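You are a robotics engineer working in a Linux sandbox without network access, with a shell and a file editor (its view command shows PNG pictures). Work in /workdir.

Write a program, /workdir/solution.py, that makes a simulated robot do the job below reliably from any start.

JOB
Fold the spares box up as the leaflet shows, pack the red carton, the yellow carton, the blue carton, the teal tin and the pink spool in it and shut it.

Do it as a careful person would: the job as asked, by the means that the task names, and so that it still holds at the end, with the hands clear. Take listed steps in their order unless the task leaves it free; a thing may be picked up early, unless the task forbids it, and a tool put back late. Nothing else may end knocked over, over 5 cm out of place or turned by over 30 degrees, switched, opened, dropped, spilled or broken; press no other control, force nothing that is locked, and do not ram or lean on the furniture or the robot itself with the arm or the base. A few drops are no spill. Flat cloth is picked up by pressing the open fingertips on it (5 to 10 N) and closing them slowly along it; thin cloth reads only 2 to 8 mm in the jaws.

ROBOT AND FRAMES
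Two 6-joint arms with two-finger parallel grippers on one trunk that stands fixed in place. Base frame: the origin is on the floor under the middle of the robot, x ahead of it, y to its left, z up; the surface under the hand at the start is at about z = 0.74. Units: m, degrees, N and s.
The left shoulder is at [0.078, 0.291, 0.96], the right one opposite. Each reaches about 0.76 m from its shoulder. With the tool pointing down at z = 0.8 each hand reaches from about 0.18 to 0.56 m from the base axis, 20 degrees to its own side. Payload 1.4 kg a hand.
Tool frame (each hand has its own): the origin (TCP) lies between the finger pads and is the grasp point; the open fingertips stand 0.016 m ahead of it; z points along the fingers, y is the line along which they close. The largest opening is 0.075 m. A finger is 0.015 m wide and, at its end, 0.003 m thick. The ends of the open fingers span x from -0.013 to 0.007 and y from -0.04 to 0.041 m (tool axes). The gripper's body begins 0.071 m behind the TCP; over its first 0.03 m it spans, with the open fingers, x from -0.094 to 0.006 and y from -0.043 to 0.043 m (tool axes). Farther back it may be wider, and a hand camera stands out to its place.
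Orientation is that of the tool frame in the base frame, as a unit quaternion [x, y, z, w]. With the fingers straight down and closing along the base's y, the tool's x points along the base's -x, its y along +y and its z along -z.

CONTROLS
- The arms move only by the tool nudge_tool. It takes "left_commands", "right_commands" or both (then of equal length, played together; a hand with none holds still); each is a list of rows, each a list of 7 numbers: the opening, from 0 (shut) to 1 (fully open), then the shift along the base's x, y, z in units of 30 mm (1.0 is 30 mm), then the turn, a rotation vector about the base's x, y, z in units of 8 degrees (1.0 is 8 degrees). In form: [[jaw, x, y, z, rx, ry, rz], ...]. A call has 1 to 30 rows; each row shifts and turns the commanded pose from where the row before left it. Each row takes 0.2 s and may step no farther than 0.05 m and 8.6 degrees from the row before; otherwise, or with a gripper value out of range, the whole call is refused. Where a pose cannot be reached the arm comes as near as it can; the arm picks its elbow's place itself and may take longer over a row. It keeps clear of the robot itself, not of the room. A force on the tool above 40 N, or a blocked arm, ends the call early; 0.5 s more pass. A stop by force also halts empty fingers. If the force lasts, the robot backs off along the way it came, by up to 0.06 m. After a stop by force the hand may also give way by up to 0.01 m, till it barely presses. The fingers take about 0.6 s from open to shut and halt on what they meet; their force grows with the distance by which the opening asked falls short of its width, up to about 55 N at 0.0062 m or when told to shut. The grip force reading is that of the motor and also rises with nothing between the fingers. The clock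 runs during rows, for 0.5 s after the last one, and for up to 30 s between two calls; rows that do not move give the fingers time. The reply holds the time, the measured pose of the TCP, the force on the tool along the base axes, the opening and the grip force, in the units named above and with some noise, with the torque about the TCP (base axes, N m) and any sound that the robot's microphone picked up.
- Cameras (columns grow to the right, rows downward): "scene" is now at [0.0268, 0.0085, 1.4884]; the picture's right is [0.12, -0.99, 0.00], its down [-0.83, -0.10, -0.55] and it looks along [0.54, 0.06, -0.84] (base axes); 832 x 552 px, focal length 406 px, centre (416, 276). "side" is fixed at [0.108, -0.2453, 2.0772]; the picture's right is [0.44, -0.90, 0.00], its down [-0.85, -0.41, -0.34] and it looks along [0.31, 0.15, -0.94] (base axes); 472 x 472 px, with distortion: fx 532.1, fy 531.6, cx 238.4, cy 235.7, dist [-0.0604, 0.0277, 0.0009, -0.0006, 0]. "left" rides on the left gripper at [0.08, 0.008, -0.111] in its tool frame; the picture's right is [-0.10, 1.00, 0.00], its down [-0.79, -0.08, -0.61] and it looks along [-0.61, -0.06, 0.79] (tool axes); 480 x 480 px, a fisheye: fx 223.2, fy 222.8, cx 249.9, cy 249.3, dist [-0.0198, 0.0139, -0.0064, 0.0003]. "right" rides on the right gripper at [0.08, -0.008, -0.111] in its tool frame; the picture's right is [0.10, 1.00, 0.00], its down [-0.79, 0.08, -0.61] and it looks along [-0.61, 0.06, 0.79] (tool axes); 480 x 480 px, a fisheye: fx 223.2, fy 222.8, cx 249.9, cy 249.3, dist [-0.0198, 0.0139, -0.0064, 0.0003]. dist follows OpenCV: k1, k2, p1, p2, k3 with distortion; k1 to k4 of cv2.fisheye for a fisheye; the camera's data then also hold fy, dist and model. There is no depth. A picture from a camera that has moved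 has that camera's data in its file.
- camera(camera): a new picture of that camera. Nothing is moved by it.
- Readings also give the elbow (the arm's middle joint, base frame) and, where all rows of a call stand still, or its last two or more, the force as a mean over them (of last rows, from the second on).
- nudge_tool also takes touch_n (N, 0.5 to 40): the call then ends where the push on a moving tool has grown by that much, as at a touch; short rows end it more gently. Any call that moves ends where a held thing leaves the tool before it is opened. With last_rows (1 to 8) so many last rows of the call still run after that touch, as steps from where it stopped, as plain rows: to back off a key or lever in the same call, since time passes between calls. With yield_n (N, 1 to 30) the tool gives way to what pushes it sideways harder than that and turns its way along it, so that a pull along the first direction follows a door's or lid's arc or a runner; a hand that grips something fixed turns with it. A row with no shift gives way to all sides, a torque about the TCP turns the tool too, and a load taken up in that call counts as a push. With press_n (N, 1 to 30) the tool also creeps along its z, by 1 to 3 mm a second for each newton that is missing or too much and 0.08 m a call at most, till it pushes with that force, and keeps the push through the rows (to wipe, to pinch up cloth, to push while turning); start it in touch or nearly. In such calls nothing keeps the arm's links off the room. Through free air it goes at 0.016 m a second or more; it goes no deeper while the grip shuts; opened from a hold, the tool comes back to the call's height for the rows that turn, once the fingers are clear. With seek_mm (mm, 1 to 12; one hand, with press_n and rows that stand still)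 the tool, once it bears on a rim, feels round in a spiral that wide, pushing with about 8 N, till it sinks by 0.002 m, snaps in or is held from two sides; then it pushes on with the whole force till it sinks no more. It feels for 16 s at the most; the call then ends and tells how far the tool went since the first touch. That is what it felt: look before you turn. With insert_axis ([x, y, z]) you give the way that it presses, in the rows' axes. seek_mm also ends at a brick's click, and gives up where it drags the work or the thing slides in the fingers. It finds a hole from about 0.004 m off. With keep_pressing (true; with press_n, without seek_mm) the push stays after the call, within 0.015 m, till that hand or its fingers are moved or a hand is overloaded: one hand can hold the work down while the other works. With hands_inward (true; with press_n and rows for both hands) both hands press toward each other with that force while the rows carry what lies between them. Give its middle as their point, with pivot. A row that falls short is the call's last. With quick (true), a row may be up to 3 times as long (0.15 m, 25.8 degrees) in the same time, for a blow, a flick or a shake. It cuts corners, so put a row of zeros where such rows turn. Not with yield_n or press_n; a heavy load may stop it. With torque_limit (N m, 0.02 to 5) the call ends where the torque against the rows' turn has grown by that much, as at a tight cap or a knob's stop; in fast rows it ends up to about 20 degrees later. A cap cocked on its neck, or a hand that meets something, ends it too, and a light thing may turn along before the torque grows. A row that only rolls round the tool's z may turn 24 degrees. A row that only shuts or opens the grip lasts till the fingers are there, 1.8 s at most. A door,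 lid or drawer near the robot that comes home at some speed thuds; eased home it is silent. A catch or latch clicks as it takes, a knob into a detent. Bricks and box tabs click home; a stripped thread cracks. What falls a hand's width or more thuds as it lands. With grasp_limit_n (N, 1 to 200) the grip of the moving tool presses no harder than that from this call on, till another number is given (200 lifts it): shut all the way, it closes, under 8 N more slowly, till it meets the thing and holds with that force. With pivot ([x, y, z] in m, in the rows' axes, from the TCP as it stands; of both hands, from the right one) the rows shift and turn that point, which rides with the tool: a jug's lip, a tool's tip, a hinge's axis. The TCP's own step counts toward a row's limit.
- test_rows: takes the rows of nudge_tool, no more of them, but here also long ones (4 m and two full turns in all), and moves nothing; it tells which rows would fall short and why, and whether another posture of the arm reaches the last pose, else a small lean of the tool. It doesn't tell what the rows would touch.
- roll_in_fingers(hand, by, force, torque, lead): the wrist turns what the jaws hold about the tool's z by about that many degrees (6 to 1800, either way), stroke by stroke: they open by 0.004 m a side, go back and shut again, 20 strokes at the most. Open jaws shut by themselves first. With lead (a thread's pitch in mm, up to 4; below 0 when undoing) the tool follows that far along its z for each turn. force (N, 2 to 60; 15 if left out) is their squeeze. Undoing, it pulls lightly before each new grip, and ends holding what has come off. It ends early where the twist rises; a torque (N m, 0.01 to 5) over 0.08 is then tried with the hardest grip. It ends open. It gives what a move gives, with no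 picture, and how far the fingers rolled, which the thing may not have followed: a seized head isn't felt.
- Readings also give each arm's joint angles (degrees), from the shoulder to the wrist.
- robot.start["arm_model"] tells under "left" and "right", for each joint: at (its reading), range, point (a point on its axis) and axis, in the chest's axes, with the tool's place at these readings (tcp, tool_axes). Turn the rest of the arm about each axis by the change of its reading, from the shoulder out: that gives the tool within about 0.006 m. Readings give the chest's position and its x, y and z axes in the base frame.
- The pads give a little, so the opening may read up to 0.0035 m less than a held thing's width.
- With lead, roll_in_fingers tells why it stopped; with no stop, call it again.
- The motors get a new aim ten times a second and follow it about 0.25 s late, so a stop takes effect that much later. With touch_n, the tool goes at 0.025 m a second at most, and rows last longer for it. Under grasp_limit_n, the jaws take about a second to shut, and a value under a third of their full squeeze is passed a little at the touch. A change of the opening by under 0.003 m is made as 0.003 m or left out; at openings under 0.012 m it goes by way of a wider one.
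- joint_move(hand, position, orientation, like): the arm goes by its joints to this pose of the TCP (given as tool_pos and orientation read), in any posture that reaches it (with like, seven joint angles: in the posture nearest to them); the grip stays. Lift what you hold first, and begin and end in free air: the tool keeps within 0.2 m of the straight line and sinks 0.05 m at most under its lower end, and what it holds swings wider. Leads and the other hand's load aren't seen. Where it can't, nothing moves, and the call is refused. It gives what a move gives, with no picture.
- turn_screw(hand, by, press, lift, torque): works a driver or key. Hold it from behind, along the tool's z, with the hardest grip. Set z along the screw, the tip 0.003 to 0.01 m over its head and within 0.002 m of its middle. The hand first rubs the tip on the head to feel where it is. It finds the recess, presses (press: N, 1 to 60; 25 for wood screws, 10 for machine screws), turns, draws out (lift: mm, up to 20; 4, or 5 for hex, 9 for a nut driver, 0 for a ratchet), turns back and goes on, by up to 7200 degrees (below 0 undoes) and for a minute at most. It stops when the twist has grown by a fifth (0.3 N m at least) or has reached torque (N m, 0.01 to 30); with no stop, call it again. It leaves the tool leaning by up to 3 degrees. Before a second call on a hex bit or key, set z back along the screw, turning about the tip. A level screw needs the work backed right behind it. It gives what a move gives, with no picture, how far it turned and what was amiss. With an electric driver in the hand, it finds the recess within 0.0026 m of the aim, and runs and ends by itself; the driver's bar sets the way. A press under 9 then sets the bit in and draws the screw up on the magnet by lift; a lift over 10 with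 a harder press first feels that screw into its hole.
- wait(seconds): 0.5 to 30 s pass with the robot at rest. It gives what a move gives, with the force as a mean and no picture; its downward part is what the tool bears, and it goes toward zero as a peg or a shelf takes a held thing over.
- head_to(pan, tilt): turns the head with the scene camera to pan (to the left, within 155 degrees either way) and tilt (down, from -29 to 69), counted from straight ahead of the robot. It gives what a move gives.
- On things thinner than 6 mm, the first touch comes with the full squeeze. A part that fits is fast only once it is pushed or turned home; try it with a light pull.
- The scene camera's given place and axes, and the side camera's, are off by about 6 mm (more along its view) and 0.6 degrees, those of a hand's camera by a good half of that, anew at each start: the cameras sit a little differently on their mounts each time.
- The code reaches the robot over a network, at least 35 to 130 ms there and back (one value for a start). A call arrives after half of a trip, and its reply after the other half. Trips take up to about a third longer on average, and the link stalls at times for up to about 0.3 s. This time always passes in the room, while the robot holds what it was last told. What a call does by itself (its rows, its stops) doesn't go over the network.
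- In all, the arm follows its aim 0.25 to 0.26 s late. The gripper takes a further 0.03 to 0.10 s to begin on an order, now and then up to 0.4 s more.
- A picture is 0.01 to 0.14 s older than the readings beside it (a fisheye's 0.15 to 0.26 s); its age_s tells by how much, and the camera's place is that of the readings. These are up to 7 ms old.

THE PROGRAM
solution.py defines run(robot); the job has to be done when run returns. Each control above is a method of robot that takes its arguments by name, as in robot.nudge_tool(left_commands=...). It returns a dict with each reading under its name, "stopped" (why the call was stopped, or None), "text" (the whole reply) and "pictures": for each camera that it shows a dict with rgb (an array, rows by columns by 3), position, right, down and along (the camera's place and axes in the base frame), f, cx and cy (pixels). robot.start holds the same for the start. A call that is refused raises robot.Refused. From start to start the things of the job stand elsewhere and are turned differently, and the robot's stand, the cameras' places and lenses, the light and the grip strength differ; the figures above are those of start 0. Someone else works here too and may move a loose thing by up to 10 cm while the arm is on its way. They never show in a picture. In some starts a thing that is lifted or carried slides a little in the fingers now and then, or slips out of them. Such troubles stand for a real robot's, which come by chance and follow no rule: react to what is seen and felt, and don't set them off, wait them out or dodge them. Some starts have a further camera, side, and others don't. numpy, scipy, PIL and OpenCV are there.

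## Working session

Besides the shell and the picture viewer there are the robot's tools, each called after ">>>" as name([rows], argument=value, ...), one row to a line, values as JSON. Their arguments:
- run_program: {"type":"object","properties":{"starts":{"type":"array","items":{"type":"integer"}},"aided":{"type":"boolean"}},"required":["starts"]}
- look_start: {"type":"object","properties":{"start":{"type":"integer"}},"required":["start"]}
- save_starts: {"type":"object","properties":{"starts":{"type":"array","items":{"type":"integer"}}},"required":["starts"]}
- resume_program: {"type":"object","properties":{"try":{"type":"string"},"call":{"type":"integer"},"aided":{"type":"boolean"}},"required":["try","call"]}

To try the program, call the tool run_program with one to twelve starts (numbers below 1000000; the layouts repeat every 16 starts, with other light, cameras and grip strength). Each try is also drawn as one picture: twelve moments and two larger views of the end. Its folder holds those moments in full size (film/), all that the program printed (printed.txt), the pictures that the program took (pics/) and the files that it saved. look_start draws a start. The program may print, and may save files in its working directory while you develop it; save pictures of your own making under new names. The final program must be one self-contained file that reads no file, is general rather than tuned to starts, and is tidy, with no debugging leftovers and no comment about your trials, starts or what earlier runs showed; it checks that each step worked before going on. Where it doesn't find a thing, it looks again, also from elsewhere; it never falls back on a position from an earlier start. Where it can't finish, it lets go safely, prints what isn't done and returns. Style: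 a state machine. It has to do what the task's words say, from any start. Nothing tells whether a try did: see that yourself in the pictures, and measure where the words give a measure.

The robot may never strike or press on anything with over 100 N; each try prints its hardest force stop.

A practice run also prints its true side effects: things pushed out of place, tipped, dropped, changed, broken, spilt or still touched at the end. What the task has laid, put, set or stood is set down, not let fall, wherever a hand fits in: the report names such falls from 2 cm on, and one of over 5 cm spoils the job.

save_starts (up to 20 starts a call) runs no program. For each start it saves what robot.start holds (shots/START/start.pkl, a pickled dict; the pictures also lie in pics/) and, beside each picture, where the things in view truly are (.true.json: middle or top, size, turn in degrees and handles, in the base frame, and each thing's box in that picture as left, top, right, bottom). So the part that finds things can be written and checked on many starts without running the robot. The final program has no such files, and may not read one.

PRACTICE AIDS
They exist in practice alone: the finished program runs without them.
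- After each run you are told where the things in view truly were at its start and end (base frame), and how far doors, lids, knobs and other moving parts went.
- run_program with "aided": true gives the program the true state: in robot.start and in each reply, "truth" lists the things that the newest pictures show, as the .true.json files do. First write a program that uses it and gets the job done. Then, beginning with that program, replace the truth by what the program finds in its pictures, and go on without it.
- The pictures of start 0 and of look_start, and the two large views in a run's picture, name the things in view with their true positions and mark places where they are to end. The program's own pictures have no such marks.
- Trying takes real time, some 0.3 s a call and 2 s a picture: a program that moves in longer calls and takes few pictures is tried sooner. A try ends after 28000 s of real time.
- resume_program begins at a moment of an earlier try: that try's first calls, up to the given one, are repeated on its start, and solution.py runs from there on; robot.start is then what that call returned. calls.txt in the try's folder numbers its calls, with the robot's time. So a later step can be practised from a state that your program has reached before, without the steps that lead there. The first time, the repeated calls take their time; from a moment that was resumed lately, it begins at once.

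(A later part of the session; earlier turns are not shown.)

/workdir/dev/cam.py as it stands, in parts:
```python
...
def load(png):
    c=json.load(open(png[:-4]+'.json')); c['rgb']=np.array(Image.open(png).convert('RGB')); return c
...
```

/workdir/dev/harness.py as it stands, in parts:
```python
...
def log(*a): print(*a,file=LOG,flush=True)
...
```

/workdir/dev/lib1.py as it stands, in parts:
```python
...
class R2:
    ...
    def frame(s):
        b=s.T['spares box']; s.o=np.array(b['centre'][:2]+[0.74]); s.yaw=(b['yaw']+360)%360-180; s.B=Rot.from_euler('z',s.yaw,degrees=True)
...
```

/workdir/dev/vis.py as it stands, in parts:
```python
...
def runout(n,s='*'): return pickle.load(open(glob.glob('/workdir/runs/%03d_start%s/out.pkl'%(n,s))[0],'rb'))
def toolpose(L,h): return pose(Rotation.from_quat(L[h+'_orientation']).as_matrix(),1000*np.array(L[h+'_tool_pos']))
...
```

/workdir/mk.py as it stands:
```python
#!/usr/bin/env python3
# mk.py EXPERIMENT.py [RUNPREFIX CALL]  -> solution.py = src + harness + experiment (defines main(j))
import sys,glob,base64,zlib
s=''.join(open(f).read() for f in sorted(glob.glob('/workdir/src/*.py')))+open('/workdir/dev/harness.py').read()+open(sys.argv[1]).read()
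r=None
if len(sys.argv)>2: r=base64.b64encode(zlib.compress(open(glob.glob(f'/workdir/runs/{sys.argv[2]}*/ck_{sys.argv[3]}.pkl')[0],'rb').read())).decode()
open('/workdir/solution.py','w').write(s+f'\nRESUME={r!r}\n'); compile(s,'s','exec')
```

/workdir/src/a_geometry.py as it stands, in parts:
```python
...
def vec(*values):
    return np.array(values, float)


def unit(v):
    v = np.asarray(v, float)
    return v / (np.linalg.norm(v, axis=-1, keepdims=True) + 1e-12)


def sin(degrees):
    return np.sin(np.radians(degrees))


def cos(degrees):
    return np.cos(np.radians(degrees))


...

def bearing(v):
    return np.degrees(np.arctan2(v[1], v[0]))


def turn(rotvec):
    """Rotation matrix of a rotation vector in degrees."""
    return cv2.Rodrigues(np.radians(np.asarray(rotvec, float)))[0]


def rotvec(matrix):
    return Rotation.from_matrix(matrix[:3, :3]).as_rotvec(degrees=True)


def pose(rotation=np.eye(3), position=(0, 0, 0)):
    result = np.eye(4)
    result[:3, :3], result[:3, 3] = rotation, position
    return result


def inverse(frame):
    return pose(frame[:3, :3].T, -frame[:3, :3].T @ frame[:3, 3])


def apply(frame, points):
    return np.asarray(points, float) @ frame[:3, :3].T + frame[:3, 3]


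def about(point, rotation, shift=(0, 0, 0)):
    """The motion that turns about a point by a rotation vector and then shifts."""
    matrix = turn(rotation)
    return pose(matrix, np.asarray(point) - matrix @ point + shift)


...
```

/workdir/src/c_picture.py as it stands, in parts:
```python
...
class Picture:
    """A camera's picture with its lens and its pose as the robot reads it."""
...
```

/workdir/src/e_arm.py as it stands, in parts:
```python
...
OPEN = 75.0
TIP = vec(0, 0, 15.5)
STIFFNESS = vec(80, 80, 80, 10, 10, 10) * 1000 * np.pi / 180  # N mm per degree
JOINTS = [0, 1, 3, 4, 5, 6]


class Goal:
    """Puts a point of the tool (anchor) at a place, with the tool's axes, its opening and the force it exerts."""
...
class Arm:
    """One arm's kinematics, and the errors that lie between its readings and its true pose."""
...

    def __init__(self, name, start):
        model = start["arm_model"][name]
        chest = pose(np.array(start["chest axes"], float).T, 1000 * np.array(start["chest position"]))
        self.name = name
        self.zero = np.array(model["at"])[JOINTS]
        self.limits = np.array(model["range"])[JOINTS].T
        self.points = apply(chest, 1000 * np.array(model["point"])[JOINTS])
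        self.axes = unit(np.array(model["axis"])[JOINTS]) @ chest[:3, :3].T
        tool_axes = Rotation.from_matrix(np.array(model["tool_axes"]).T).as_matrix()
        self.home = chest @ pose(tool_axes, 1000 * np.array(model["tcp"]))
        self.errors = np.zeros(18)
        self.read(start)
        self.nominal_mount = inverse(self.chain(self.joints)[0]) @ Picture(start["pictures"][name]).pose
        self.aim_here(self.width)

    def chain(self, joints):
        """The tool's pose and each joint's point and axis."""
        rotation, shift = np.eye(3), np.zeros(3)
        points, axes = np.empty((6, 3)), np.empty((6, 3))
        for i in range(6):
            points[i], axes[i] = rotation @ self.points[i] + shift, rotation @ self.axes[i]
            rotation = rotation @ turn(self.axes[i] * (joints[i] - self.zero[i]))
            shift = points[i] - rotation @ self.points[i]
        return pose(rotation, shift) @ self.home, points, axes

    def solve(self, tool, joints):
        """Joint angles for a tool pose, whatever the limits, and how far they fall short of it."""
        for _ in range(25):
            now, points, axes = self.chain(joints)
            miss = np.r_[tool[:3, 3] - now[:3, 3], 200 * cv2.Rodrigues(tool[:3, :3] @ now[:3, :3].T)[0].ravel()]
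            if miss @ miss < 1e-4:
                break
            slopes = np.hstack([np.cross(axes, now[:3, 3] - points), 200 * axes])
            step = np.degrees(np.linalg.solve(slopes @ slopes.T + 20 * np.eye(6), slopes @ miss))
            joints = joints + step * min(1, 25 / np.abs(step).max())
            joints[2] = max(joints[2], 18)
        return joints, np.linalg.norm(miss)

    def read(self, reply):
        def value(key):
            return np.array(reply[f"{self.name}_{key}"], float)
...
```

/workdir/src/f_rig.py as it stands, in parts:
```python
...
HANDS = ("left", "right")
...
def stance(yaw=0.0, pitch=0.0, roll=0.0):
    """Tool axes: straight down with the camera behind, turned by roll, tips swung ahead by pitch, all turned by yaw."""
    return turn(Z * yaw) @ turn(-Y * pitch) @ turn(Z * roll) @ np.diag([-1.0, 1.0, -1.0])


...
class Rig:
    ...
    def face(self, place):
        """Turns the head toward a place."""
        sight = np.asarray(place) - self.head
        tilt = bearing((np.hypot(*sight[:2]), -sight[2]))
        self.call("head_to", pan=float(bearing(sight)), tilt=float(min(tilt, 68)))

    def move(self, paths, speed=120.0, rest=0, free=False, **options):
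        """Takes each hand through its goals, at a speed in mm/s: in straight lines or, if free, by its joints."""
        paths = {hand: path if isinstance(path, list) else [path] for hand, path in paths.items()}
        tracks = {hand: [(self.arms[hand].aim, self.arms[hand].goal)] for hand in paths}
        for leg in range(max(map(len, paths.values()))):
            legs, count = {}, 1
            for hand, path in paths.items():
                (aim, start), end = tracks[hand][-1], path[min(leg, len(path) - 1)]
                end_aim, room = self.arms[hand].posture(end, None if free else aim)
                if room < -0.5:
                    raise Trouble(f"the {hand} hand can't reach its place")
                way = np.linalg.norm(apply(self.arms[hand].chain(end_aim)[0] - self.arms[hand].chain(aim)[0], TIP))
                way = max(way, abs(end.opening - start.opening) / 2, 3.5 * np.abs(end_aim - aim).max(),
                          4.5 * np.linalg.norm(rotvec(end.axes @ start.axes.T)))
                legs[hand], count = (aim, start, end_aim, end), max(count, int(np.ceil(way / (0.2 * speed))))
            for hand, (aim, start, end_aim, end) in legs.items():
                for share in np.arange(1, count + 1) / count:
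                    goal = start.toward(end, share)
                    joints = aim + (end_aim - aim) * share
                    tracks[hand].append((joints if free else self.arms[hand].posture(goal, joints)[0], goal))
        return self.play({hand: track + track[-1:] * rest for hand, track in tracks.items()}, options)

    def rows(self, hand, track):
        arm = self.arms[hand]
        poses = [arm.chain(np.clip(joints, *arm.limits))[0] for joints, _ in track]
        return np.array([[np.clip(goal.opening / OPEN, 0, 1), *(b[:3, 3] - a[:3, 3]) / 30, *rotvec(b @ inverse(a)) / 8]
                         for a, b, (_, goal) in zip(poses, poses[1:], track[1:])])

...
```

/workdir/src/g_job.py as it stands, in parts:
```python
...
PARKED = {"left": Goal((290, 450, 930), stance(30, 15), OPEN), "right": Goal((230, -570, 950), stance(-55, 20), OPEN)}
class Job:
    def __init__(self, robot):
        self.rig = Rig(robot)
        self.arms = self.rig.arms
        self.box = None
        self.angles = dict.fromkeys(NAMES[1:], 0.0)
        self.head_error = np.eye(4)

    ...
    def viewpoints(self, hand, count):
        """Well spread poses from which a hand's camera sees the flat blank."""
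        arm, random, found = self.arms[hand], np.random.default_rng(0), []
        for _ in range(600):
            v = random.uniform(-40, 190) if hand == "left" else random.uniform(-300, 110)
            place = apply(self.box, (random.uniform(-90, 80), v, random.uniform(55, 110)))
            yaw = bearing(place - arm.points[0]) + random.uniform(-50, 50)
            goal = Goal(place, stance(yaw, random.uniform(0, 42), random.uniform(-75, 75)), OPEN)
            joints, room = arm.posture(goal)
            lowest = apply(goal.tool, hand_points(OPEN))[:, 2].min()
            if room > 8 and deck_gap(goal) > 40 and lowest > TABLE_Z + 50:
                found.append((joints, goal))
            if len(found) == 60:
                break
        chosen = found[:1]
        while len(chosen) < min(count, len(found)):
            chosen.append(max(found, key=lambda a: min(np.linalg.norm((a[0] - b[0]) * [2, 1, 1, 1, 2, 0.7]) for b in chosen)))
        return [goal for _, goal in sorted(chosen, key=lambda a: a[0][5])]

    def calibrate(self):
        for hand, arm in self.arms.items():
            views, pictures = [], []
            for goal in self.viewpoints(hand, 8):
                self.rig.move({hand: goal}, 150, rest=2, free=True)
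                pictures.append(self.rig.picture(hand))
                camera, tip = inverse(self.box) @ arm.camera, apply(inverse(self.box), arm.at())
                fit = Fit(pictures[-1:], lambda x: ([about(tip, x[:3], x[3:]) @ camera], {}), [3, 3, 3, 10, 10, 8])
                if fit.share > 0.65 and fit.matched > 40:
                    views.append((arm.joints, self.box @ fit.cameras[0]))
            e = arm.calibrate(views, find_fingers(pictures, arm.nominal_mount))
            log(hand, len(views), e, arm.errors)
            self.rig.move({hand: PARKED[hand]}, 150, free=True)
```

```bash
cd /workdir
python3 -c "
import pickle,numpy as np
np.set_printoptions(precision=4,suppress=True,linewidth=200)
for n in (11,0):
  s=pickle.load(open('shots/%d/start.pkl'%n,'rb'))
  for h in ('left','right')[n==0:]:
    m=s['arm_model'][h]
    for k in m: print(h,k,np.array(m[k]).tolist())
  print(s['chest position'])
"; cat dev/kin.py | head -40; grep -h -A6 test_rows runs/*/printed.txt runs/*/log.txt | head -20
```

```text
left at [-35.29, 4.33, 0.0, 101.96, 73.36, 90.65, -35.14]
left range [[-148.0, 173.0], [-88.0, 118.0], [0.0, 0.0], [2.0, 175.0], [-88.0, 88.0], [2.0, 178.0], [-118.0, 118.0]]
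left point [[0.06, 0.3, -0.0409], [0.0763, 0.3115, 0.0], [0.0763, 0.3115, 0.0], [0.0926, 0.3231, 0.2632], [0.2983, 0.4686, 0.2521], [0.3309, 0.4917, 0.1783], [0.2986, 0.4693, 0.1428]]
left axis [[0.0, 0.0, -1.0], [-0.5777, 0.8163, 0.0], [0.0, 0.0, 0.0], [-0.5777, 0.8163, 0.0], [-0.5777, 0.8163, 0.0], [0.8163, 0.5777, 0.0059], [0.0017, -0.0126, 0.9999]]
left slides [False, False, False, False, False, False, False]
left tcp [0.2544, 0.4709, 0.0119]
left tool_axes [[-1.0, -0.0025, 0.0017], [-0.0025, 0.9999, 0.0126], [-0.0017, 0.0126, -0.9999]]
right at [22.09, 22.55, 0.0, 83.8, 73.4, 89.72, 22.18]
right range [[-148.0, 173.0], [-88.0, 118.0], [0.0, 0.0], [2.0, 175.0], [-88.0, 88.0], [2.0, 178.0], [-118.0, 118.0]]
right point [[0.06, -0.3, -0.0409], [0.0785, -0.2925, 0.0], [0.0785, -0.2925, 0.0], [0.1723, -0.2544, 0.2438], [0.4058, -0.1596, 0.2324], [0.4427, -0.1447, 0.1586], [0.4062, -0.1593, 0.1231]]
right axis [[0.0, 0.0, 1.0], [-0.3761, 0.9266, 0.0], [0.0, 0.0, 0.0], [-0.3761, 0.9266, 0.0], [-0.3761, 0.9266, 0.0], [-0.9266, -0.3761, -0.0044], [0.0023, 0.0061, -1.0]]
right slides [False, False, False, False, False, False, False]
right tcp [0.3625, -0.1584, -0.008]
right tool_axes [[-1.0, 0.0016, -0.0023], [0.0015, 1.0, 0.0061], [0.0023, 0.0061, -1.0]]
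[-0.0001, -0.0001, 0.96]
right at [32.84, 18.95, 0.0, 88.77, 72.39, 89.77, 32.76]
right range [[-148.0, 173.0], [-88.0, 118.0], [0.0, 0.0], [2.0, 175.0], [-88.0, 88.0], [2.0, 178.0], [-118.0, 118.0]]
right point [[0.06, -0.3, -0.0409], [0.0768, -0.2891, 0.0], [0.0768, -0.2891, 0.0], [0.1488, -0.2426, 0.2497], [0.3602, -0.1062, 0.2323], [0.3933, -0.0848, 0.1582], [0.36, -0.1062, 0.123]]
right axis [[0.0, 0.0, 1.0], [-0.5423, 0.8402, 0.0], [0.0, 0.0, 0.0], [-0.5423, 0.8402, 0.0], [-0.5423, 0.8402, 0.0], [-0.8402, -0.5423, 0.0019], [-0.0037, 0.0023, -1.0]]
right slides [False, False, False, False, False, False, False]
right tcp [0.3155, -0.1059, -0.0078]
right tool_axes [[-1.0, -0.0014, 0.0037], [-0.0014, 1.0, 0.0023], [-0.0037, 0.0023, -1.0]]
[0.0001, 0.0, 0.96]
import numpy as np, pickle
from scipy.spatial.transform import Rotation as Rot
DOWN=Rot.from_quat([0,1,0,0])
def rodr(a,t):
    K=np.array([[0,-a[2],a[1]],[a[2],0,-a[0]],[-a[1],a[0],0]]); return np.eye(3)+np.sin(t)*K+(1-np.cos(t))*K@K
class Kin:
    def __init__(s,m,chest=(0,0,0.96)):
        k=[0,1,3,4,5,6]
        s.at=np.radians(np.array(m['at'])[k]); s.rng=np.radians(np.array(m['range'])[k]); s.pt=np.array(m['point'])[k]+chest
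        s.ax=np.array(m['axis'])[k]; s.ax/=np.linalg.norm(s.ax,axis=1,keepdims=True); s.tcp=np.array(m['tcp'])+chest; s.R0=Rot.from_matrix(np.array(m['tool_axes']).T).as_matrix()
    def fk(s,q,full=False):
        R=np.eye(3);t=np.zeros(3);P=[];A=[]
        for i in range(6):
            P.append(R@s.pt[i]+t);A.append(R@s.ax[i])
            R=R@rodr(s.ax[i],q[i]-s.at[i]); t=P[-1]-R@s.pt[i]
        p=R@s.tcp+t
        return (p,R@s.R0,np.array(P),np.array(A)) if full else (p,R@s.R0)
    def jac(s,q):
        p,R,P,A=s.fk(q,True); return np.vstack([np.cross(A,p-P).T,A.T])
    def ik(s,p,R,q=None,clip=True):
        q=s.at.copy() if q is None else q.copy()
        for i in range(60):
            pp,RR,P,A=s.fk(q,True); e=np.r_[p-pp,0.2*Rot.from_matrix(R@RR.T).as_rotvec()]
            if np.linalg.norm(e)<2e-5:break
            J=np.vstack([np.cross(A,pp-P).T,0.2*A.T]); d=np.linalg.solve(J.T@J+1e-5*np.eye(6),J.T@e)
            q=q+d*min(1,0.4/np.abs(d).max())
            if clip: q=np.clip(q,s.rng[:,0],s.rng[:,1])
        return q,np.linalg.norm(e)
def ori(yaw=0,pitch=0,roll=0):
    return Rot.from_euler('ZYZ',[yaw,-pitch,roll],degrees=True)*DOWN
M=pickle.load(open('/workdir/shots/0/start.pkl','rb'))['arm_model']
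KIN={h:Kin(M[h]) for h in M}
```

```bash
cd /workdir && cp -r src /tmp/src_old && python3 - <<'EOF'
s=open('src/a_geometry.py').read()
s=s.replace('''def pose(rotation=np.eye(3), position=(0, 0, 0)):
    result = np.eye(4)
    result[:3, :3], result[:3, 3] = rotation, position
    return result
''','''def spin(axis, degrees):
    """Rotation matrices about one axis, for any number of angles."""
    cross, degrees = np.cross(np.eye(3), axis), np.asarray(degrees, float)[..., None, None]
    return np.eye(3) + sin(degrees) * cross + (1 - cos(degrees)) * (cross @ cross)


def pose(rotation=np.eye(3), position=(0, 0, 0)):
    result = np.zeros(np.broadcast_shapes(np.shape(rotation)[:-2], np.shape(position)[:-1]) + (4, 4))
    result[..., :3, :3], result[..., :3, 3], result[..., 3, 3] = rotation, position, 1
    return result
''')
s=s.replace('''def apply(frame, points):
    return np.asarray(points, float) @ frame[:3, :3].T + frame[:3, 3]
''','''def apply(frame, points):
    """Moves points by a frame, or a list of points by each of many frames."""
    shift = frame[:3, 3] if frame.ndim == 2 else frame[..., None, :3, 3]
    return np.asarray(points, float) @ np.swapaxes(frame[..., :3, :3], -1, -2) + shift
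''')
s=s.replace('''def bearing(v):
    return np.degrees(np.arctan2(v[1], v[0]))
''','''def acos(value):
    return np.degrees(np.arccos(np.clip(value, -1, 1)))


def atan(rise, run):
    return np.degrees(np.arctan2(rise, run))


def bearing(v):
    return atan(v[..., 1], v[..., 0])
''')
open('src/a_geometry.py','w').write(s)
s=open('src/e_arm.py').read()
a=s.index("    def __init__(self, name, start):"); b=s.index("    def calibrate(")
s=s[:a]+'''    def __init__(self, name, start):
        model = start["arm_model"][name]
        foot, shoulder, _, elbow, cuff, _, _ = 1000 * (np.array(model["point"]) + start["chest position"])
        self.name = name
        self.base = vec(*foot[:2], shoulder[2])
        self.offset, self.upper, self.fore = np.linalg.norm(np.diff([self.base, shoulder, elbow, cuff], axis=0), axis=1)
        self.errors = np.zeros(18)
        self.read(start)
        self.nominal_mount = inverse(self.chain(self.joints)[0]) @ Picture(start["pictures"][name]).pose
        self.aim_here(self.width)

    def chain(self, joints):
        """The tool's pose and each joint's point and axis, for any number of postures."""
        swing, lift, bend, nod, tilt, roll = np.moveaxis(joints, -1, 0)
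        plane = spin(Z, swing)
        upper, fore, cuff = (plane @ spin(Y, angle) for angle in (lift, lift + bend - FOREARM_KINK, lift + bend + nod))
        axes = cuff @ spin(X, tilt) @ spin(Z, roll)
        links = [0 * plane[..., 0], self.offset * plane[..., 0], self.upper * upper[..., 2], self.fore * fore[..., 2],
                 CUFF * cuff[..., 2], -WRIST[2] * axes[..., 2]]
        points = self.base + np.cumsum(np.stack(links, -2), -2)
        hinges = np.stack([plane[..., 2], plane[..., 1], plane[..., 1], plane[..., 1], cuff[..., 0], axes[..., 2]], -2)
        return pose(axes, points[..., 4, :] - axes @ WRIST), points, hinges

    def solve(self, tool):
        """Joint angles for any number of tool poses; out of reach, the arm is stretched."""
        axes = tool[..., :3, :3]
        wrist = tool[..., :3, 3] + axes @ WRIST - self.base
        swing = bearing(wrist)
        m = spin(Z, -swing) @ axes
        slope = atan(m[..., 0, 2], m[..., 2, 2]) % 360
        out, up = np.hypot(wrist[..., 0], wrist[..., 1]) - self.offset - CUFF * sin(slope), wrist[..., 2] - CUFF * cos(slope)
        span = np.hypot(out, up)
        lift = atan(out, up) - acos((self.upper ** 2 + span ** 2 - self.fore ** 2) / (2 * self.upper * span))
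        bend = acos((span ** 2 - self.upper ** 2 - self.fore ** 2) / (2 * self.upper * self.fore)) + FOREARM_KINK
        return np.stack([swing, lift, bend, slope - lift - bend, acos(m[..., 1, 2]) - 90, atan(m[..., 1, 0], m[..., 1, 1])], -1)

    def read(self, reply):
        def value(key):
            return np.array(reply[f"{self.name}_{key}"], float)
        self.joints = self.solve(pose(Rotation.from_quat(value("orientation")).as_matrix(), 1000 * value("tool_pos")))
        self.width, self.grip, self.force = 1000 * float(value("grip_width")), float(value("grip_force")), value("ft_force")

    def aim_here(self, opening):
        """Takes the measured pose as the commanded one."""
        self.aim = self.joints.copy()
        self.goal = Goal(self.at(), self.tool[:3, :3], min(opening, OPEN))

    def skew(self, errors):
        return about(self.WORK_CENTRE, errors[12:15], errors[15:])

    def true_tool(self, joints, errors):
        return self.skew(errors) @ self.chain(joints + errors[:6])[0]

    def mount(self, errors):
        return self.nominal_mount @ pose(turn(errors[6:9]), errors[9:12])

    @property
    def tool(self):
        return self.true_tool(self.joints, self.errors)

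    @property
    def camera(self):
        return self.tool @ self.mount(self.errors)

    def at(self, anchor=TIP):
        return apply(self.tool, anchor)

    def joints_for(self, tool):
        return self.solve(inverse(self.skew(self.errors)) @ tool) - self.errors[:6]

    def posture(self, goal):
        """The joint aims for a goal: beyond it by as much as its force makes the joints give."""
        joints = self.joints_for(goal.tool)
        tool, points, hinges = self.chain(joints)
        return joints + np.cross(hinges, apply(tool, goal.anchor) - points) @ goal.force / STIFFNESS

'''+s[b:]
s=s.replace('''JOINTS = [0, 1, 3, 4, 5, 6]
''','''WRIST, CUFF, FOREARM_KINK = vec(-44.4, 0, -166.3), 74.0, 13.77
LIMITS = np.array([(-148, -88, 24, -88, -88, -118), (148, 118, 175, 88, 88, 118)], float)


def room(joints):
    """By how many degrees postures stay clear of the joints' limits."""
    return np.minimum(joints - LIMITS[0], LIMITS[1] - joints).min(-1)
''')
open('src/e_arm.py','w').write(s)
s=open('src/f_rig.py').read()
s=s.replace('''                end_aim, room = self.arms[hand].posture(end, None if free else aim)
                if room < -0.5:''','''                end_aim = self.arms[hand].posture(end)
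                if room(end_aim) < -3:''')
s=s.replace("self.arms[hand].posture(goal, joints)[0]","self.arms[hand].posture(goal)").replace("*arm.limits","*LIMITS")
s=s.replace("tilt = bearing((np.hypot(*sight[:2]), -sight[2]))","tilt = atan(-sight[2], np.hypot(*sight[:2]))")
open('src/f_rig.py','w').write(s)
s=open('src/g_job.py').read()
s=s.replace("arm.points[0]","arm.base").replace("joints, room = arm.posture(goal)","joints = arm.posture(goal)").replace("if room > 8","if room(joints) > 10")
open('src/g_job.py','w').write(s)
EOF
cat > dev/t6.py <<'EOF'
exec(open('/workdir/dev/vis.py').read())
s=pickle.load(open('shots/11/start.pkl','rb'))
A={h:Arm(h,s) for h in ('left','right')}
for h in A:
    D=[]
    for r in runout(9,11):
        L=r.get('last')
        if not L: continue
        A[h].read(L); q=np.array(L[h+'_joint angles'])[[0,1,3,4,5,6]]-[0,0,0,0,90,0]
        if h=='left': q*=[-1,1,1,1,-1,-1]
        D.append(A[h].joints-q); assert np.allclose(A[h].chain(A[h].joints)[0],toolpose(L,h),atol=1e-6)
    print(h,np.mean(D,0),np.abs(D).max(0))
T=A[h].chain(np.random.randn(5000,6)*10+A[h].joints)[0]; t=time.time(); q=A[h].solve(T); A[h].chain(q); print(time.time()-t)
t=time.time(); [A[h].posture(A[h].goal) for i in range(100)]; print((time.time()-t)/100)
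EOF
python3 dev/t6.py
```

```text
left [ 0.   0.2 -0.2  0.1  0.   0. ] [0.1 0.4 0.8 0.5 0.1 0.1]
right [ 0.   0.1 -0.1  0.  -0.   0. ] [0.1 0.2 0.5 0.2 0.2 0.2]
0.005831718444824219
0.00032074689865112303
```

```bash
cd /workdir && cat > exp/e5.py <<'EOF'
def main(j):
    j.rig.move(PARKED,150,free=True)
    rnd=np.random.default_rng(1); data=[]
    def rows(h,Ts,o):
        Ts=[j.arms[h].chain(j.arms[h].aim)[0]]+list(Ts)
        return [[o,*(b[:3,3]-a[:3,3])/30,*rotvec(b@inverse(a))/8] for a,b in zip(Ts,Ts[1:])]
    def sample(h,p,d,n=26,step=7):
        A=j.arms[h]
        for _ in range(300):
            R=stance(bearing(p-A.base)+rnd.uniform(-70,70),rnd.uniform(-25,50),rnd.uniform(-130,130))
            Ts=pose(R,p+d*step*np.arange(n,-1,-1)[:,None])
            if room(A.solve(Ts)).min()>4: return Ts
    while len(data)<420:
        c=vec(rnd.uniform(300,500),rnd.uniform(-200,0),rnd.uniform(760,860))
        d=unit(vec(rnd.uniform(-.4,.2),1,rnd.uniform(-.1,.1)))
        P={'left':sample('left',c+rnd.normal(0,25,3),d),'right':sample('right',c+rnd.normal(0,25,3),-d,step=3)}
        if any(v is None for v in P.values()): continue
        o={h:float(rnd.integers(2)) for h in HANDS}
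        try: r=j.rig.robot.test_rows(**{h+'_commands':rows(h,P[h],o[h]) for h in HANDS})
        except j.rig.robot.Refused as e: log(e); return
        data.append((P,o,{k:v for k,v in r.items() if k!='pictures'}))
    while len(data)<700:
        c=vec(rnd.uniform(100,170),rnd.uniform(-560,0),rnd.uniform(750,840))
        d=unit(vec(1,0,0) if rnd.random()<.7 else vec(.3,0,1))
        P={'right':sample('right',c,d)}
        if P['right'] is None: continue
        o={'right':float(rnd.integers(2))}
        r=j.rig.robot.test_rows(right_commands=rows('right',P['right'],o['right']))
        data.append((P,o,{k:v for k,v in r.items() if k!='pictures'}))
    pickle.dump(data,open('tr.pkl','wb'))
    for k in (0,1,2,500,501): log(str(data[k][2])[:900])
EOF
./mk.py exp/e5.py
```

```text
(no output)
```

>>> run_program(starts=[11])

```text
start 11: the program ran to its end; ended at 89 s after 701 calls; force stops 0; side effects: none; picture: runs/019_start11/film.png
truly, at the start (base frame, m): spares box middle [0.439, -0.161, 0.741], turned -179.0 degrees; red carton middle [0.283, 0.11, 0.751], turned -91.0 degrees; spares box inside top [0.439, -0.163, 0.743], turned -179.0 degrees; yellow carton middle [0.372, 0.09, 0.751], turned -105.0 degrees; blue carton middle [0.527, 0.086, 0.751], turned -97.0 degrees; teal tin middle [0.365, 0.164, 0.751], turned -97.0 degrees; pink spool middle [0.477, 0.172, 0.748], turned -100.0 degrees; spares box right side middle [0.313, -0.163, 0.741], turned to 0.0 degrees (shut 90.0, open 0.0); spares box right back ear middle [0.316, -0.279, 0.741], turned to 0.0 degrees (shut 90.0, open 0.0); spares box right front ear middle [0.311, -0.046, 0.741], turned to -0.0 degrees (shut 90.0, open 0.0); spares box back wall middle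 [0.442, -0.277, 0.741], turned to -0.0 degrees (shut 90.0, open 0.0); spares box front wall middle [0.437, -0.045, 0.741], turned to -0.0 degrees (shut 90.0, open 0.0); spares box wall top middle [0.437, -0.017, 0.741], turned to -0.0 degrees (shut 90.0, open 0.0); spares box inner wall middle [0.436, 0.011, 0.741], turned to 0.0 degrees (shut 90.0, open 0.0); spares box left side middle [0.566, -0.159, 0.741], turned to 0.0 degrees (shut 90.0, open 0.0); spares box left back ear middle [0.568, -0.274, 0.741], turned to 0.0 degrees (shut 90.0, open 0.0)
truly, at the end (base frame, m): spares box middle [0.439, -0.161, 0.741], turned -179.0 degrees; red carton middle [0.283, 0.11, 0.751], turned -91.0 degrees; spares box inside top [0.439, -0.163, 0.743], turned -179.0 degrees; yellow carton middle [0.372, 0.09, 0.751], turned -105.0 degrees; blue carton middle [0.527, 0.086, 0.751], turned -97.0 degrees; teal tin middle [0.365, 0.164, 0.751], turned -97.0 degrees; pink spool middle [0.477, 0.172, 0.748], turned -100.0 degrees; spares box right lid wing middle [0.328, -0.393, 0.741], turned to 0.0 degrees (shut 90.0, open 0.0); spares box lid flap middle [0.446, -0.495, 0.741], turned to 0.0 degrees (shut 90.0, open 0.0); spares box lid middle [0.444, -0.388, 0.741], turned to 0.0 degrees (shut 90.0, open 0.0); spares box right back ear middle [0.316, -0.279, 0.741], turned to 0.0 degrees (shut 90.0, open 0.0); spares box back wall middle [0.442, -0.277, 0.741], turned to -0.0 degrees (shut 90.0, open 0.0); spares box left lid wing middle [0.56, -0.389, 0.741], turned to 0.0 degrees (shut 90.0, open 0.0)
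truly, parts that move: spares box right side turns from 90 (shut) to 0 (open) degrees: 0 at the start, 0 to 0 on the way, 0 at the end; spares box right back ear turns from 90 (shut) to 0 (open) degrees: 0 at the start, 0 to 0 on the way, 0 at the end; spares box right front ear turns from 90 (shut) to 0 (open) degrees: -0 at the start, -0 to -0 on the way, -0 at the end; spares box back wall turns from 90 (shut) to 0 (open) degrees: -0 at the start, -0 to -0 on the way, -0 at the end; spares box front wall turns from 90 (shut) to 0 (open) degrees: -0 at the start, -0 to -0 on the way, -0 at the end; spares box wall top turns from 90 (shut) to 0 (open) degrees: -0 at the start, -0 to -0 on the way, -0 at the end; spares box inner wall turns from 90 (shut) to 0 (open) degrees: 0 at the start, 0 to 0 on the way, 0 at the end; spares box left side turns from 90 (shut) to 0 (open) degrees: 0 at the start, 0 to 0 on the way, 0 at the end
```

```bash
cd /workdir && ./lg
```

```text
== 019_start11
{'stopped': None, 'text': 'left hand would fall short: row 15, 16 (row 15: the arm would meet the other arm; short by 0.006 m and 0.0 degrees; another posture of the arm reaches the last pose)', 'left hand would fall short': 'row 15, 16 (row 15: the arm would meet the other arm; short by 0.006 m and 0.0 degrees; another posture of the arm reaches the last pose)'}
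{'stopped': None, 'text': 'left hand would fall short: row 21 (row 21: the arm would meet the other arm; short by 0.004 m and 0.0 degrees; another posture of the arm reaches the last pose)', 'left hand would fall short': 'row 21 (row 21: the arm would meet the other arm; short by 0.004 m and 0.0 degrees; another posture of the arm reaches the last pose)'}
{'stopped': None, 'text': 'every row is in reach', 'every row is in reach': ''}
{'stopped': None, 'text': "right hand would fall short: row 17, 18, 19, 20, 21, 22, 23, 24, 25, 26, 27 (row 17: the arm would meet the robot's body; short by 0.008 m and 0.0 degrees; no clear posture reaches the last pose from here)", 'right hand would fall short': "row 17, 18, 19, 20, 21, 22, 23, 24, 25, 26, 27 (row 17: the arm would meet the robot's body; short by 0.008 m and 0.0 degrees; no clear posture reaches the last pose from here)"}
{'stopped': None, 'text': "right hand would fall short: row 20, 21, 22, 23, 24, 25, 26, 27 (row 20: the arm would meet the robot's body; short by 0.01 m and 0.0 degrees; no clear posture reaches the last pose from here)", 'right hand would fall short': "row 20, 21, 22, 23, 24, 25, 26, 27 (row 20: the arm would meet the robot's body; short by 0.01 m and 0.0 degrees; no clear posture reaches the last pose from here)"}
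```

```bash
cd /workdir && cat > dev/t7.py <<'EOF'
exec(open('/workdir/dev/vis.py').read())
import re,collections
s=pickle.load(open('shots/11/start.pkl','rb'))
A={h:Arm(h,s) for h in ('left','right')}
data=pickle.load(open('runs/019_start11/tr.pkl','rb'))
AA=[];DD=[];cnt=collections.Counter();FREE=[]
for P,o,r in data:
    m=re.findall(r'(left|right) hand would fall short: [^(]*\(row (\d+): ([^;]*);',r['text'])
    if not m: cnt['ok',len(P)]+=1; FREE+=[(P['left'][-1],P['right'][-1],o['left'],o['right'])] if len(P)==2 else []; continue
    h,k,why=min(m,key=lambda a:int(a[1])); k=int(k)-1; cnt[h,why,k>0]+=1
    if k==0: continue
    if 'other arm' in why and len(P)==2: AA.append(((P['left'][k]+P['left'][k-1])/2,(P['right'][k]+P['right'][k-1])/2,o['left'],o['right']))
    if 'body' in why and len(P)==1: DD.append(((P['right'][k]+P['right'][k-1])/2,o['right']))
print(cnt)
def balls(h,T,o):
    q=A[h].solve(T); _,p,ax=A[h].chain(q); w=37.5*np.array(o)[:,None]
    B=[];K=[]
    def add(k,x): B.append(x);K.append(k)
    for t in np.linspace(0,.85,6): add(0,p[:,2]+(p[:,3]-p[:,2])*t)
    add(1,p[:,3]); add(2,(p[:,3]+p[:,4])/2-ax[:,4]*30); add(3,p[:,4]-ax[:,4]*45); add(4,p[:,4])
    def tl(k,x,y,z,wy=0): add(k,T[:,:3,3]+T[:,:3,:3]@vec(x,y,z)+T[:,:3,1]*w*wy)
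    tl(5,-44,0,-130); tl(5,-44,0,-100)
    for sg in(-1,1):
        tl(6,-20,sg*30,-65);tl(6,-70,sg*30,-65); tl(7,-15,sg*10,-35,sg); tl(7,-45,sg*10,-45,sg); tl(8,-5,sg*3,3,sg)
    tl(9,82,(1 if h=='left' else -1)*8,-115); tl(10,40,0,-111)
    return np.stack(B,1),np.array(K)
def dist(AA):
    L,K=balls('left',np.array([a[0] for a in AA]),[a[2] for a in AA]); R,_=balls('right',np.array([a[1] for a in AA]),[a[3] for a in AA])
    return np.linalg.norm(L[:,:,None]-R[:,None],axis=-1),K
D,K=dist(AA); DF,_=dist(FREE)
Bd,_=balls('right',np.array([a[0] for a in DD]),[a[1] for a in DD])
def gaps(r,D): return (D-r[K][:,None]-r[K][None]).reshape(len(D),-1)
def deck(r):
    dx=Bd[...,0]-r[11]; dz=Bd[...,2]-r[12]; dy=-Bd[...,1]-r[13]; d=np.stack([dx,dz,dy],-1)
    return np.linalg.norm(np.maximum(d,0),axis=-1)+np.minimum(d.max(-1),0)-r[K]
r0=vec(40,40,35,40,35,35,25,18,10,20,10,165,850,450)
res=least_squares(lambda r:np.r_[gaps(r,D).min(1),deck(r).min(1),(r-r0)*.1],r0,loss='soft_l1',f_scale=4)
r=res.x; print(r); g=gaps(r,D); print(np.percentile(g.min(1),[0,2,10,50,90,98,100]),np.percentile(deck(r).min(1),[0,2,10,50,90,98,100]),np.percentile(gaps(r,DF).min(1),[0,10,50]))
print(collections.Counter(tuple(sorted((int(K[i//len(K)]),int(K[i%len(K)])))) for i in g.argmin(1)).most_common(12)); print(collections.Counter(K[deck(r).argmin(1)].tolist()))
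EOF
python3 dev/t7.py
```

```text
Counter({('ok', 2): 235, ('right', "the arm would meet the robot's body", True): 205, ('left', 'the arm would meet the other arm', True): 137, ('ok', 1): 45, ('right', 'joint 6 at its end (1 is at the shoulder)', False): 34, ('right', "the arm would meet the robot's body", False): 16, ('left', "the arm would meet the robot's body", False): 13, ('left', 'joint 6 at its end (1 is at the shoulder)', False): 9, ('right', 'the arm would meet the other arm', False): 1, ('left', "the arm would meet the robot's body", True): 1, ('left', 'the arm would meet the other arm', False): 1, ('right', 'joint 4, 6 at its end (1 is at the shoulder)', False): 1, ('right', "the arm can't take that pose from this posture", False): 1, ('right', 'joint 4 at its end (1 is at the shoulder)', False): 1})
[  6.7  59.3  37.   46.3  45.   16.4  18.6 -10.7  -3.9   4.4  -6.1 178.9 884.3 439.9]
[-28.5 -24.3 -10.5   0.4  12.8  25.9  32.3] [-37.9 -15.8  -9.5  -0.1  12.6  56.4  92.3] [-93.9 -66.4 -19.8]
[((3, 3), 37), ((6, 6), 26), ((1, 3), 22), ((3, 6), 20), ((3, 4), 8), ((3, 9), 7), ((4, 6), 5), ((1, 9), 2), ((5, 9), 2), ((4, 9), 2), ((3, 10), 1), ((0, 1), 1)]
Counter({6: 97, 8: 79, 9: 27, 4: 2})
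```

```bash
cd /workdir && cat >> dev/t7.py <<'EOF'
r=vec(30,35,30,35,35,30,20,12,5,18,8)
n=0
for P,o,rr in data[:40]:
    m=re.findall(r'(left|right) hand would fall short: row ([^(]*)\(row (\d+): ([^;]*);',rr['text'])
    D,_=dist([(a,b,o['left'],o['right']) for a,b in zip(P['left'],P['right'])]); D2,_=dist([(a,P['right'][-1],o['left'],o['right']) for a in P['left']])
    print(gaps(r,D).min(1)[[0,8,14,20,26]].astype(int),gaps(r,D2).min(1)[[0,8,14,20,26]].astype(int),[(x[0][0],x[1].split(',')[0],x[1].split(',')[-1],x[3][-9:]) for x in m])
EOF
python3 dev/t7.py | tail -40
```

```text
[110  33  -5 -38 -48] [ 35  -4 -17 -45 -48] [('l', '15', ' 16 ', 'other arm')]
[151  77  29  -9 -15] [ 79  33   1 -21 -15] [('l', '21 ', '21 ', 'other arm')]
[250 171 113  56   8] [173 119  78  40   8] []
[ 47 -14 -14 -26 -26] [-13 -16 -18 -27 -26] [('l', '17 ', '17 ', 'other arm')]
[204 130  78  25   1] [132  83  47   9   1] []
[119  36 -15 -45 -46] [ 38 -12 -46 -41 -46] [('l', '10', ' 11 ', 'other arm')]
[179 104  53  23 -16] [106  58  31   7 -16] []
[125  51  10   9 -11] [ 53  13  10   8 -11] []
[132  60  15 -10 -37] [ 56  17  -8 -19 -37] []
[107  34 -13 -39 -37] [ 38  -9 -37 -30 -37] [('l', '12', ' 14 ', 'other arm'), ('r', '13 ', '13 ', 'other arm')]
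[103  43 -15 -57 -55] [ 45 -10 -37 -53 -55] [('l', '12 ', '12 ', 'other arm')]
[107  39  12  -6 -40] [ 41  12   0  -6 -40] [('l', '1', ' 27 ', 'shoulder)')]
[ 52 -13 -32 -30 -37] [-10 -27 -23 -29 -37] []
[ 79   0 -55 -52 -59] [  0 -51 -51 -57 -59] [('l', '7 ', '7 ', 'other arm')]
[151  82  45  21 -20] [ 84  47  38   8 -20] [('l', '25 ', '25 ', 'other arm')]
[196 117  59   8  -2] [119  64  26   1  -2] [('l', '19 ', '19 ', 'other arm')]
[194 129  74  26 -24] [130  79  45  11 -24] []
[ 53 -28 -30 -24 -21] [-23 -29  -9 -31 -21] []
[125  48   2   0 -24] [ 50   4  -9   7 -24] [('l', '23 ', '23 ', 'other arm')]
[142  79  38   7  -9] [86 43 22 -6 -9] [('l', '19 ', '19 ', 'other arm')]
[111  41 -14 -11 -19] [ 42  -8 -23  -7 -19] []
[159  86  34 -19 -34] [ 88  38   3 -32 -34] [('l', '16', ' 17 ', 'other arm')]
[164  92  33 -15 -14] [ 93  39   0 -15 -14] []
[154  74  16 -21 -42] [ 76  22 -11 -21 -42] [('l', '19 ', '19 ', 'other arm')]
[ 86  27  -1  -8 -22] [ 28   0  -6 -13 -22] [('l', '25', ' 26 ', 'other arm')]
[132  51  -7 -36 -24] [ 48  -5 -33 -34 -24] [('l', '16', ' 17 ', 'other arm')]
[205 129  74  28 -23] [130  79  44  17 -23] []
[109  30 -21 -34 -24] [ 32 -18 -23 -33 -24] []
[ 55 -23 -48 -45 -25] [-16 -47 -44 -38 -25] []
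[130  59  24  -4 -12] [ 61  26   8 -10 -12] []
[108  35 -19 -50 -48] [ 34 -15 -32 -49 -48] []
[151  71  12 -28 -31] [ 73  18 -22 -22 -31] [('l', '21', ' 22 ', 'other arm')]
[108  39   0 -40 -43] [ 41   3 -31 -22 -43] [('l', '1', ' 27 ', "ot's body")]
[130  50  -7 -23 -12] [ 52  -1 -23 -35 -12] [('l', '25', ' 26 ', 'other arm')]
[160  82  29  -7 -33] [ 85  34   3 -22 -33] []
[111  40   4 -30 -15] [ 42   5 -12 -32 -15] [('l', '18 ', '18 ', 'other arm')]
[174 102  55  19 -12] [104  59  31   8 -12] []
[111  47   0 -20 -13] [ 48   5 -17 -22 -13] []
[ 25 -26 -41 -39 -42] [-21 -46 -53 -44 -42] []
[157  81  27 -20 -20] [ 82  33  -7 -19 -20] []
```

```bash
cd /workdir && python3 - <<'EOF'
s=open('dev/t7.py').read(); s=s[:s.index('def balls')]
s+='''
def frames(h,T):
    q=A[h].solve(T); _,p,ax=A[h].chain(q)
    cz=unit(p[:,4]-p[:,3]); C=pose(np.stack([ax[:,4],ax[:,3],cz],-1),p[:,4])
    fz=unit(p[:,3]-p[:,2]); F=pose(np.stack([np.cross(ax[:,3],fz),ax[:,3],fz],-1),p[:,3])
    return F,C,T
B0=[(0,0,0,-120,35,0),(0,0,0,-60,35,0),(0,0,15,0,38,0),(1,-40,0,-45,35,0),(1,-55,0,0,35,0),(2,-44,0,-166,35,0),(2,-44,0,-120,33,0),(2,-15,30,-65,20,0),(2,-72,30,-65,22,0),(2,-15,12,-50,16,1),(2,-65,12,-55,16,1),(2,-12,3,-10,12,1),(2,0,1,10,6,1),(2,82,0,-115,24,0),(2,35,0,-111,10,0)]
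B0=np.array(B0,float); fr=B0[:,0].astype(int)
def balls(F,o,x):
    out=[]
    for sg in(1,-1):
        for k,b in enumerate(x):
            T=F[fr[k]]; out.append(T[:,:3,3]+T[:,:3,:3]@(b[:3]*[1,sg,1])+T[:,:3,1]*(sg*37.5*B0[k,5]*o)[:,None])
    return np.stack(out,1),np.tile(x[:,3],2)
FL=frames('left',np.array([a[0] for a in AA]));FR=frames('right',np.array([a[1] for a in AA])); oL=np.array([a[2] for a in AA]);oR=np.array([a[3] for a in AA])
FD=frames('right',np.array([a[0] for a in DD])); oD=np.array([a[1] for a in DD])
def ev(z):
    x=z[:-3].reshape(-1,4); L,r=balls(FL,oL,x); R,_=balls(FR,oR,x)
    g=(np.linalg.norm(L[:,:,None]-R[:,None],axis=-1)-r[:,None]-r).reshape(len(L),-1)
    Bd,_=balls(FD,oD,x); d=np.stack([Bd[...,0]-z[-3],Bd[...,2]-z[-2],-Bd[...,1]-z[-1]],-1)
    return g,np.linalg.norm(np.maximum(d,0),axis=-1)+np.minimum(d.max(-1),0)-r,Bd
z0=np.r_[B0[:,1:5].ravel(),175,860,450]
res=least_squares(lambda z:np.r_[ev(z)[0].min(1),ev(z)[1].min(1),(z-z0)*.15],z0,loss='cauchy',f_scale=5,max_nfev=40)
z=res.x; print(np.c_[fr,z[:-3].reshape(-1,4)],z[-3:]); g,d,Bd=ev(z)
print(np.percentile(g.min(1),[0,2,10,50,90,98,100]),np.percentile(d.min(1),[0,2,10,50,90,98,100]))
for i in np.argsort(-d.min(1))[:12]: print(int(d[i].min()),d[i].argmin()%15,Bd[i,d[i].argmin()],FD[2][i,:3,3],FD[1][i,:3,3])
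'''
open('dev/t8.py','w').write(s)
EOF
python3 dev/t8.py
```

```text
Counter({('ok', 2): 235, ('right', "the arm would meet the robot's body", True): 205, ('left', 'the arm would meet the other arm', True): 137, ('ok', 1): 45, ('right', 'joint 6 at its end (1 is at the shoulder)', False): 34, ('right', "the arm would meet the robot's body", False): 16, ('left', "the arm would meet the robot's body", False): 13, ('left', 'joint 6 at its end (1 is at the shoulder)', False): 9, ('right', 'the arm would meet the other arm', False): 1, ('left', "the arm would meet the robot's body", True): 1, ('left', 'the arm would meet the other arm', False): 1, ('right', 'joint 4, 6 at its end (1 is at the shoulder)', False): 1, ('right', "the arm can't take that pose from this posture", False): 1, ('right', 'joint 4 at its end (1 is at the shoulder)', False): 1})
[[   0.    -4.4    0.3 -121.6   28.3]
 [   0.    -1.     0.1  -59.2   33.1]
 [   0.    10.3   13.6    7.4   40.5]
 [   1.   -63.8   -2.4  -22.9   29.3]
 [   1.   -67.6  -10.9   12.1   26.1]
 [   2.   -38.6   -0.  -169.8   36.1]
 [   2.   -43.9  -10.2 -135.2   23.2]
 [   2.    -7.9   47.4  -52.7   12. ]
 [   2.   -82.    47.3  -63.1   10.1]
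 [   2.   -11.1   16.8  -37.9   -3.5]
 [   2.   -64.4   13.1  -57.8    7.6]
 [   2.   -22.1   11.7    0.6    0.8]
 [   2.    10.    -0.5   15.7   -9.3]
 [   2.    91.8   -3.1 -116.1    5.6]
 [   2.    40.7    0.4 -116.9    2.7]] [168.6 871.2 436.1]
[-11.8  -8.6  -4.4   0.1   4.2  14.3  22.4] [-18.9 -13.   -5.2   0.5  13.8  60.   94.6]
94 12 [ 141.  -201.5  956.5] [ 164.2 -217.   987.3] [  87.2 -224.4 1141. ]
86 12 [ 185.2 -294.7  946.6] [ 185.8 -302.2  963.7] [ 141.6 -383.5 1108.8]
75 12 [ 141.6 -293.6  936.9] [ 152.9 -293.9  951.8] [ 210.7 -300.  1113.8]
71 12 [ 190.8 -302.4  929.3] [ 196.2 -304.   947. ] [ 195.7 -308.8 1119.1]
60 12 [ 150.8 -271.7  922.4] [ 157.5 -267.8  939.3] [ 174.9 -254.4 1110. ]
55 12 [ 163.8 -383.3  917.2] [ 165.6 -350.6  942.5] [ 102.5 -376.  1100.6]
54 12 [ 135.3 -311.8  916.8] [ 137.9 -348.6  935.8] [ 133.1 -343.3 1107.8]
49 12 [ 112.8 -237.8  911.9] [ 147.2 -248.3  932.5] [ 134.6 -243.4 1104.1]
46 12 [ 176.1 -216.4  907.8] [ 181.1 -226.9  922.4] [ 187.6 -297.6 1079.2]
41 7 [ 221.8 -353.9  861.1] [ 238.9 -295.9  823.3] [ 251.4 -350.6  986. ]
40 12 [ 200.1 -353.4  868.4] [ 202.9 -380.5  899.6] [ 264.2 -316.8 1047.3]
36 12 [ 132.5 -383.2  898. ] [ 138.  -393.2  912.8] [ 163.4 -447.7 1074.1]
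```

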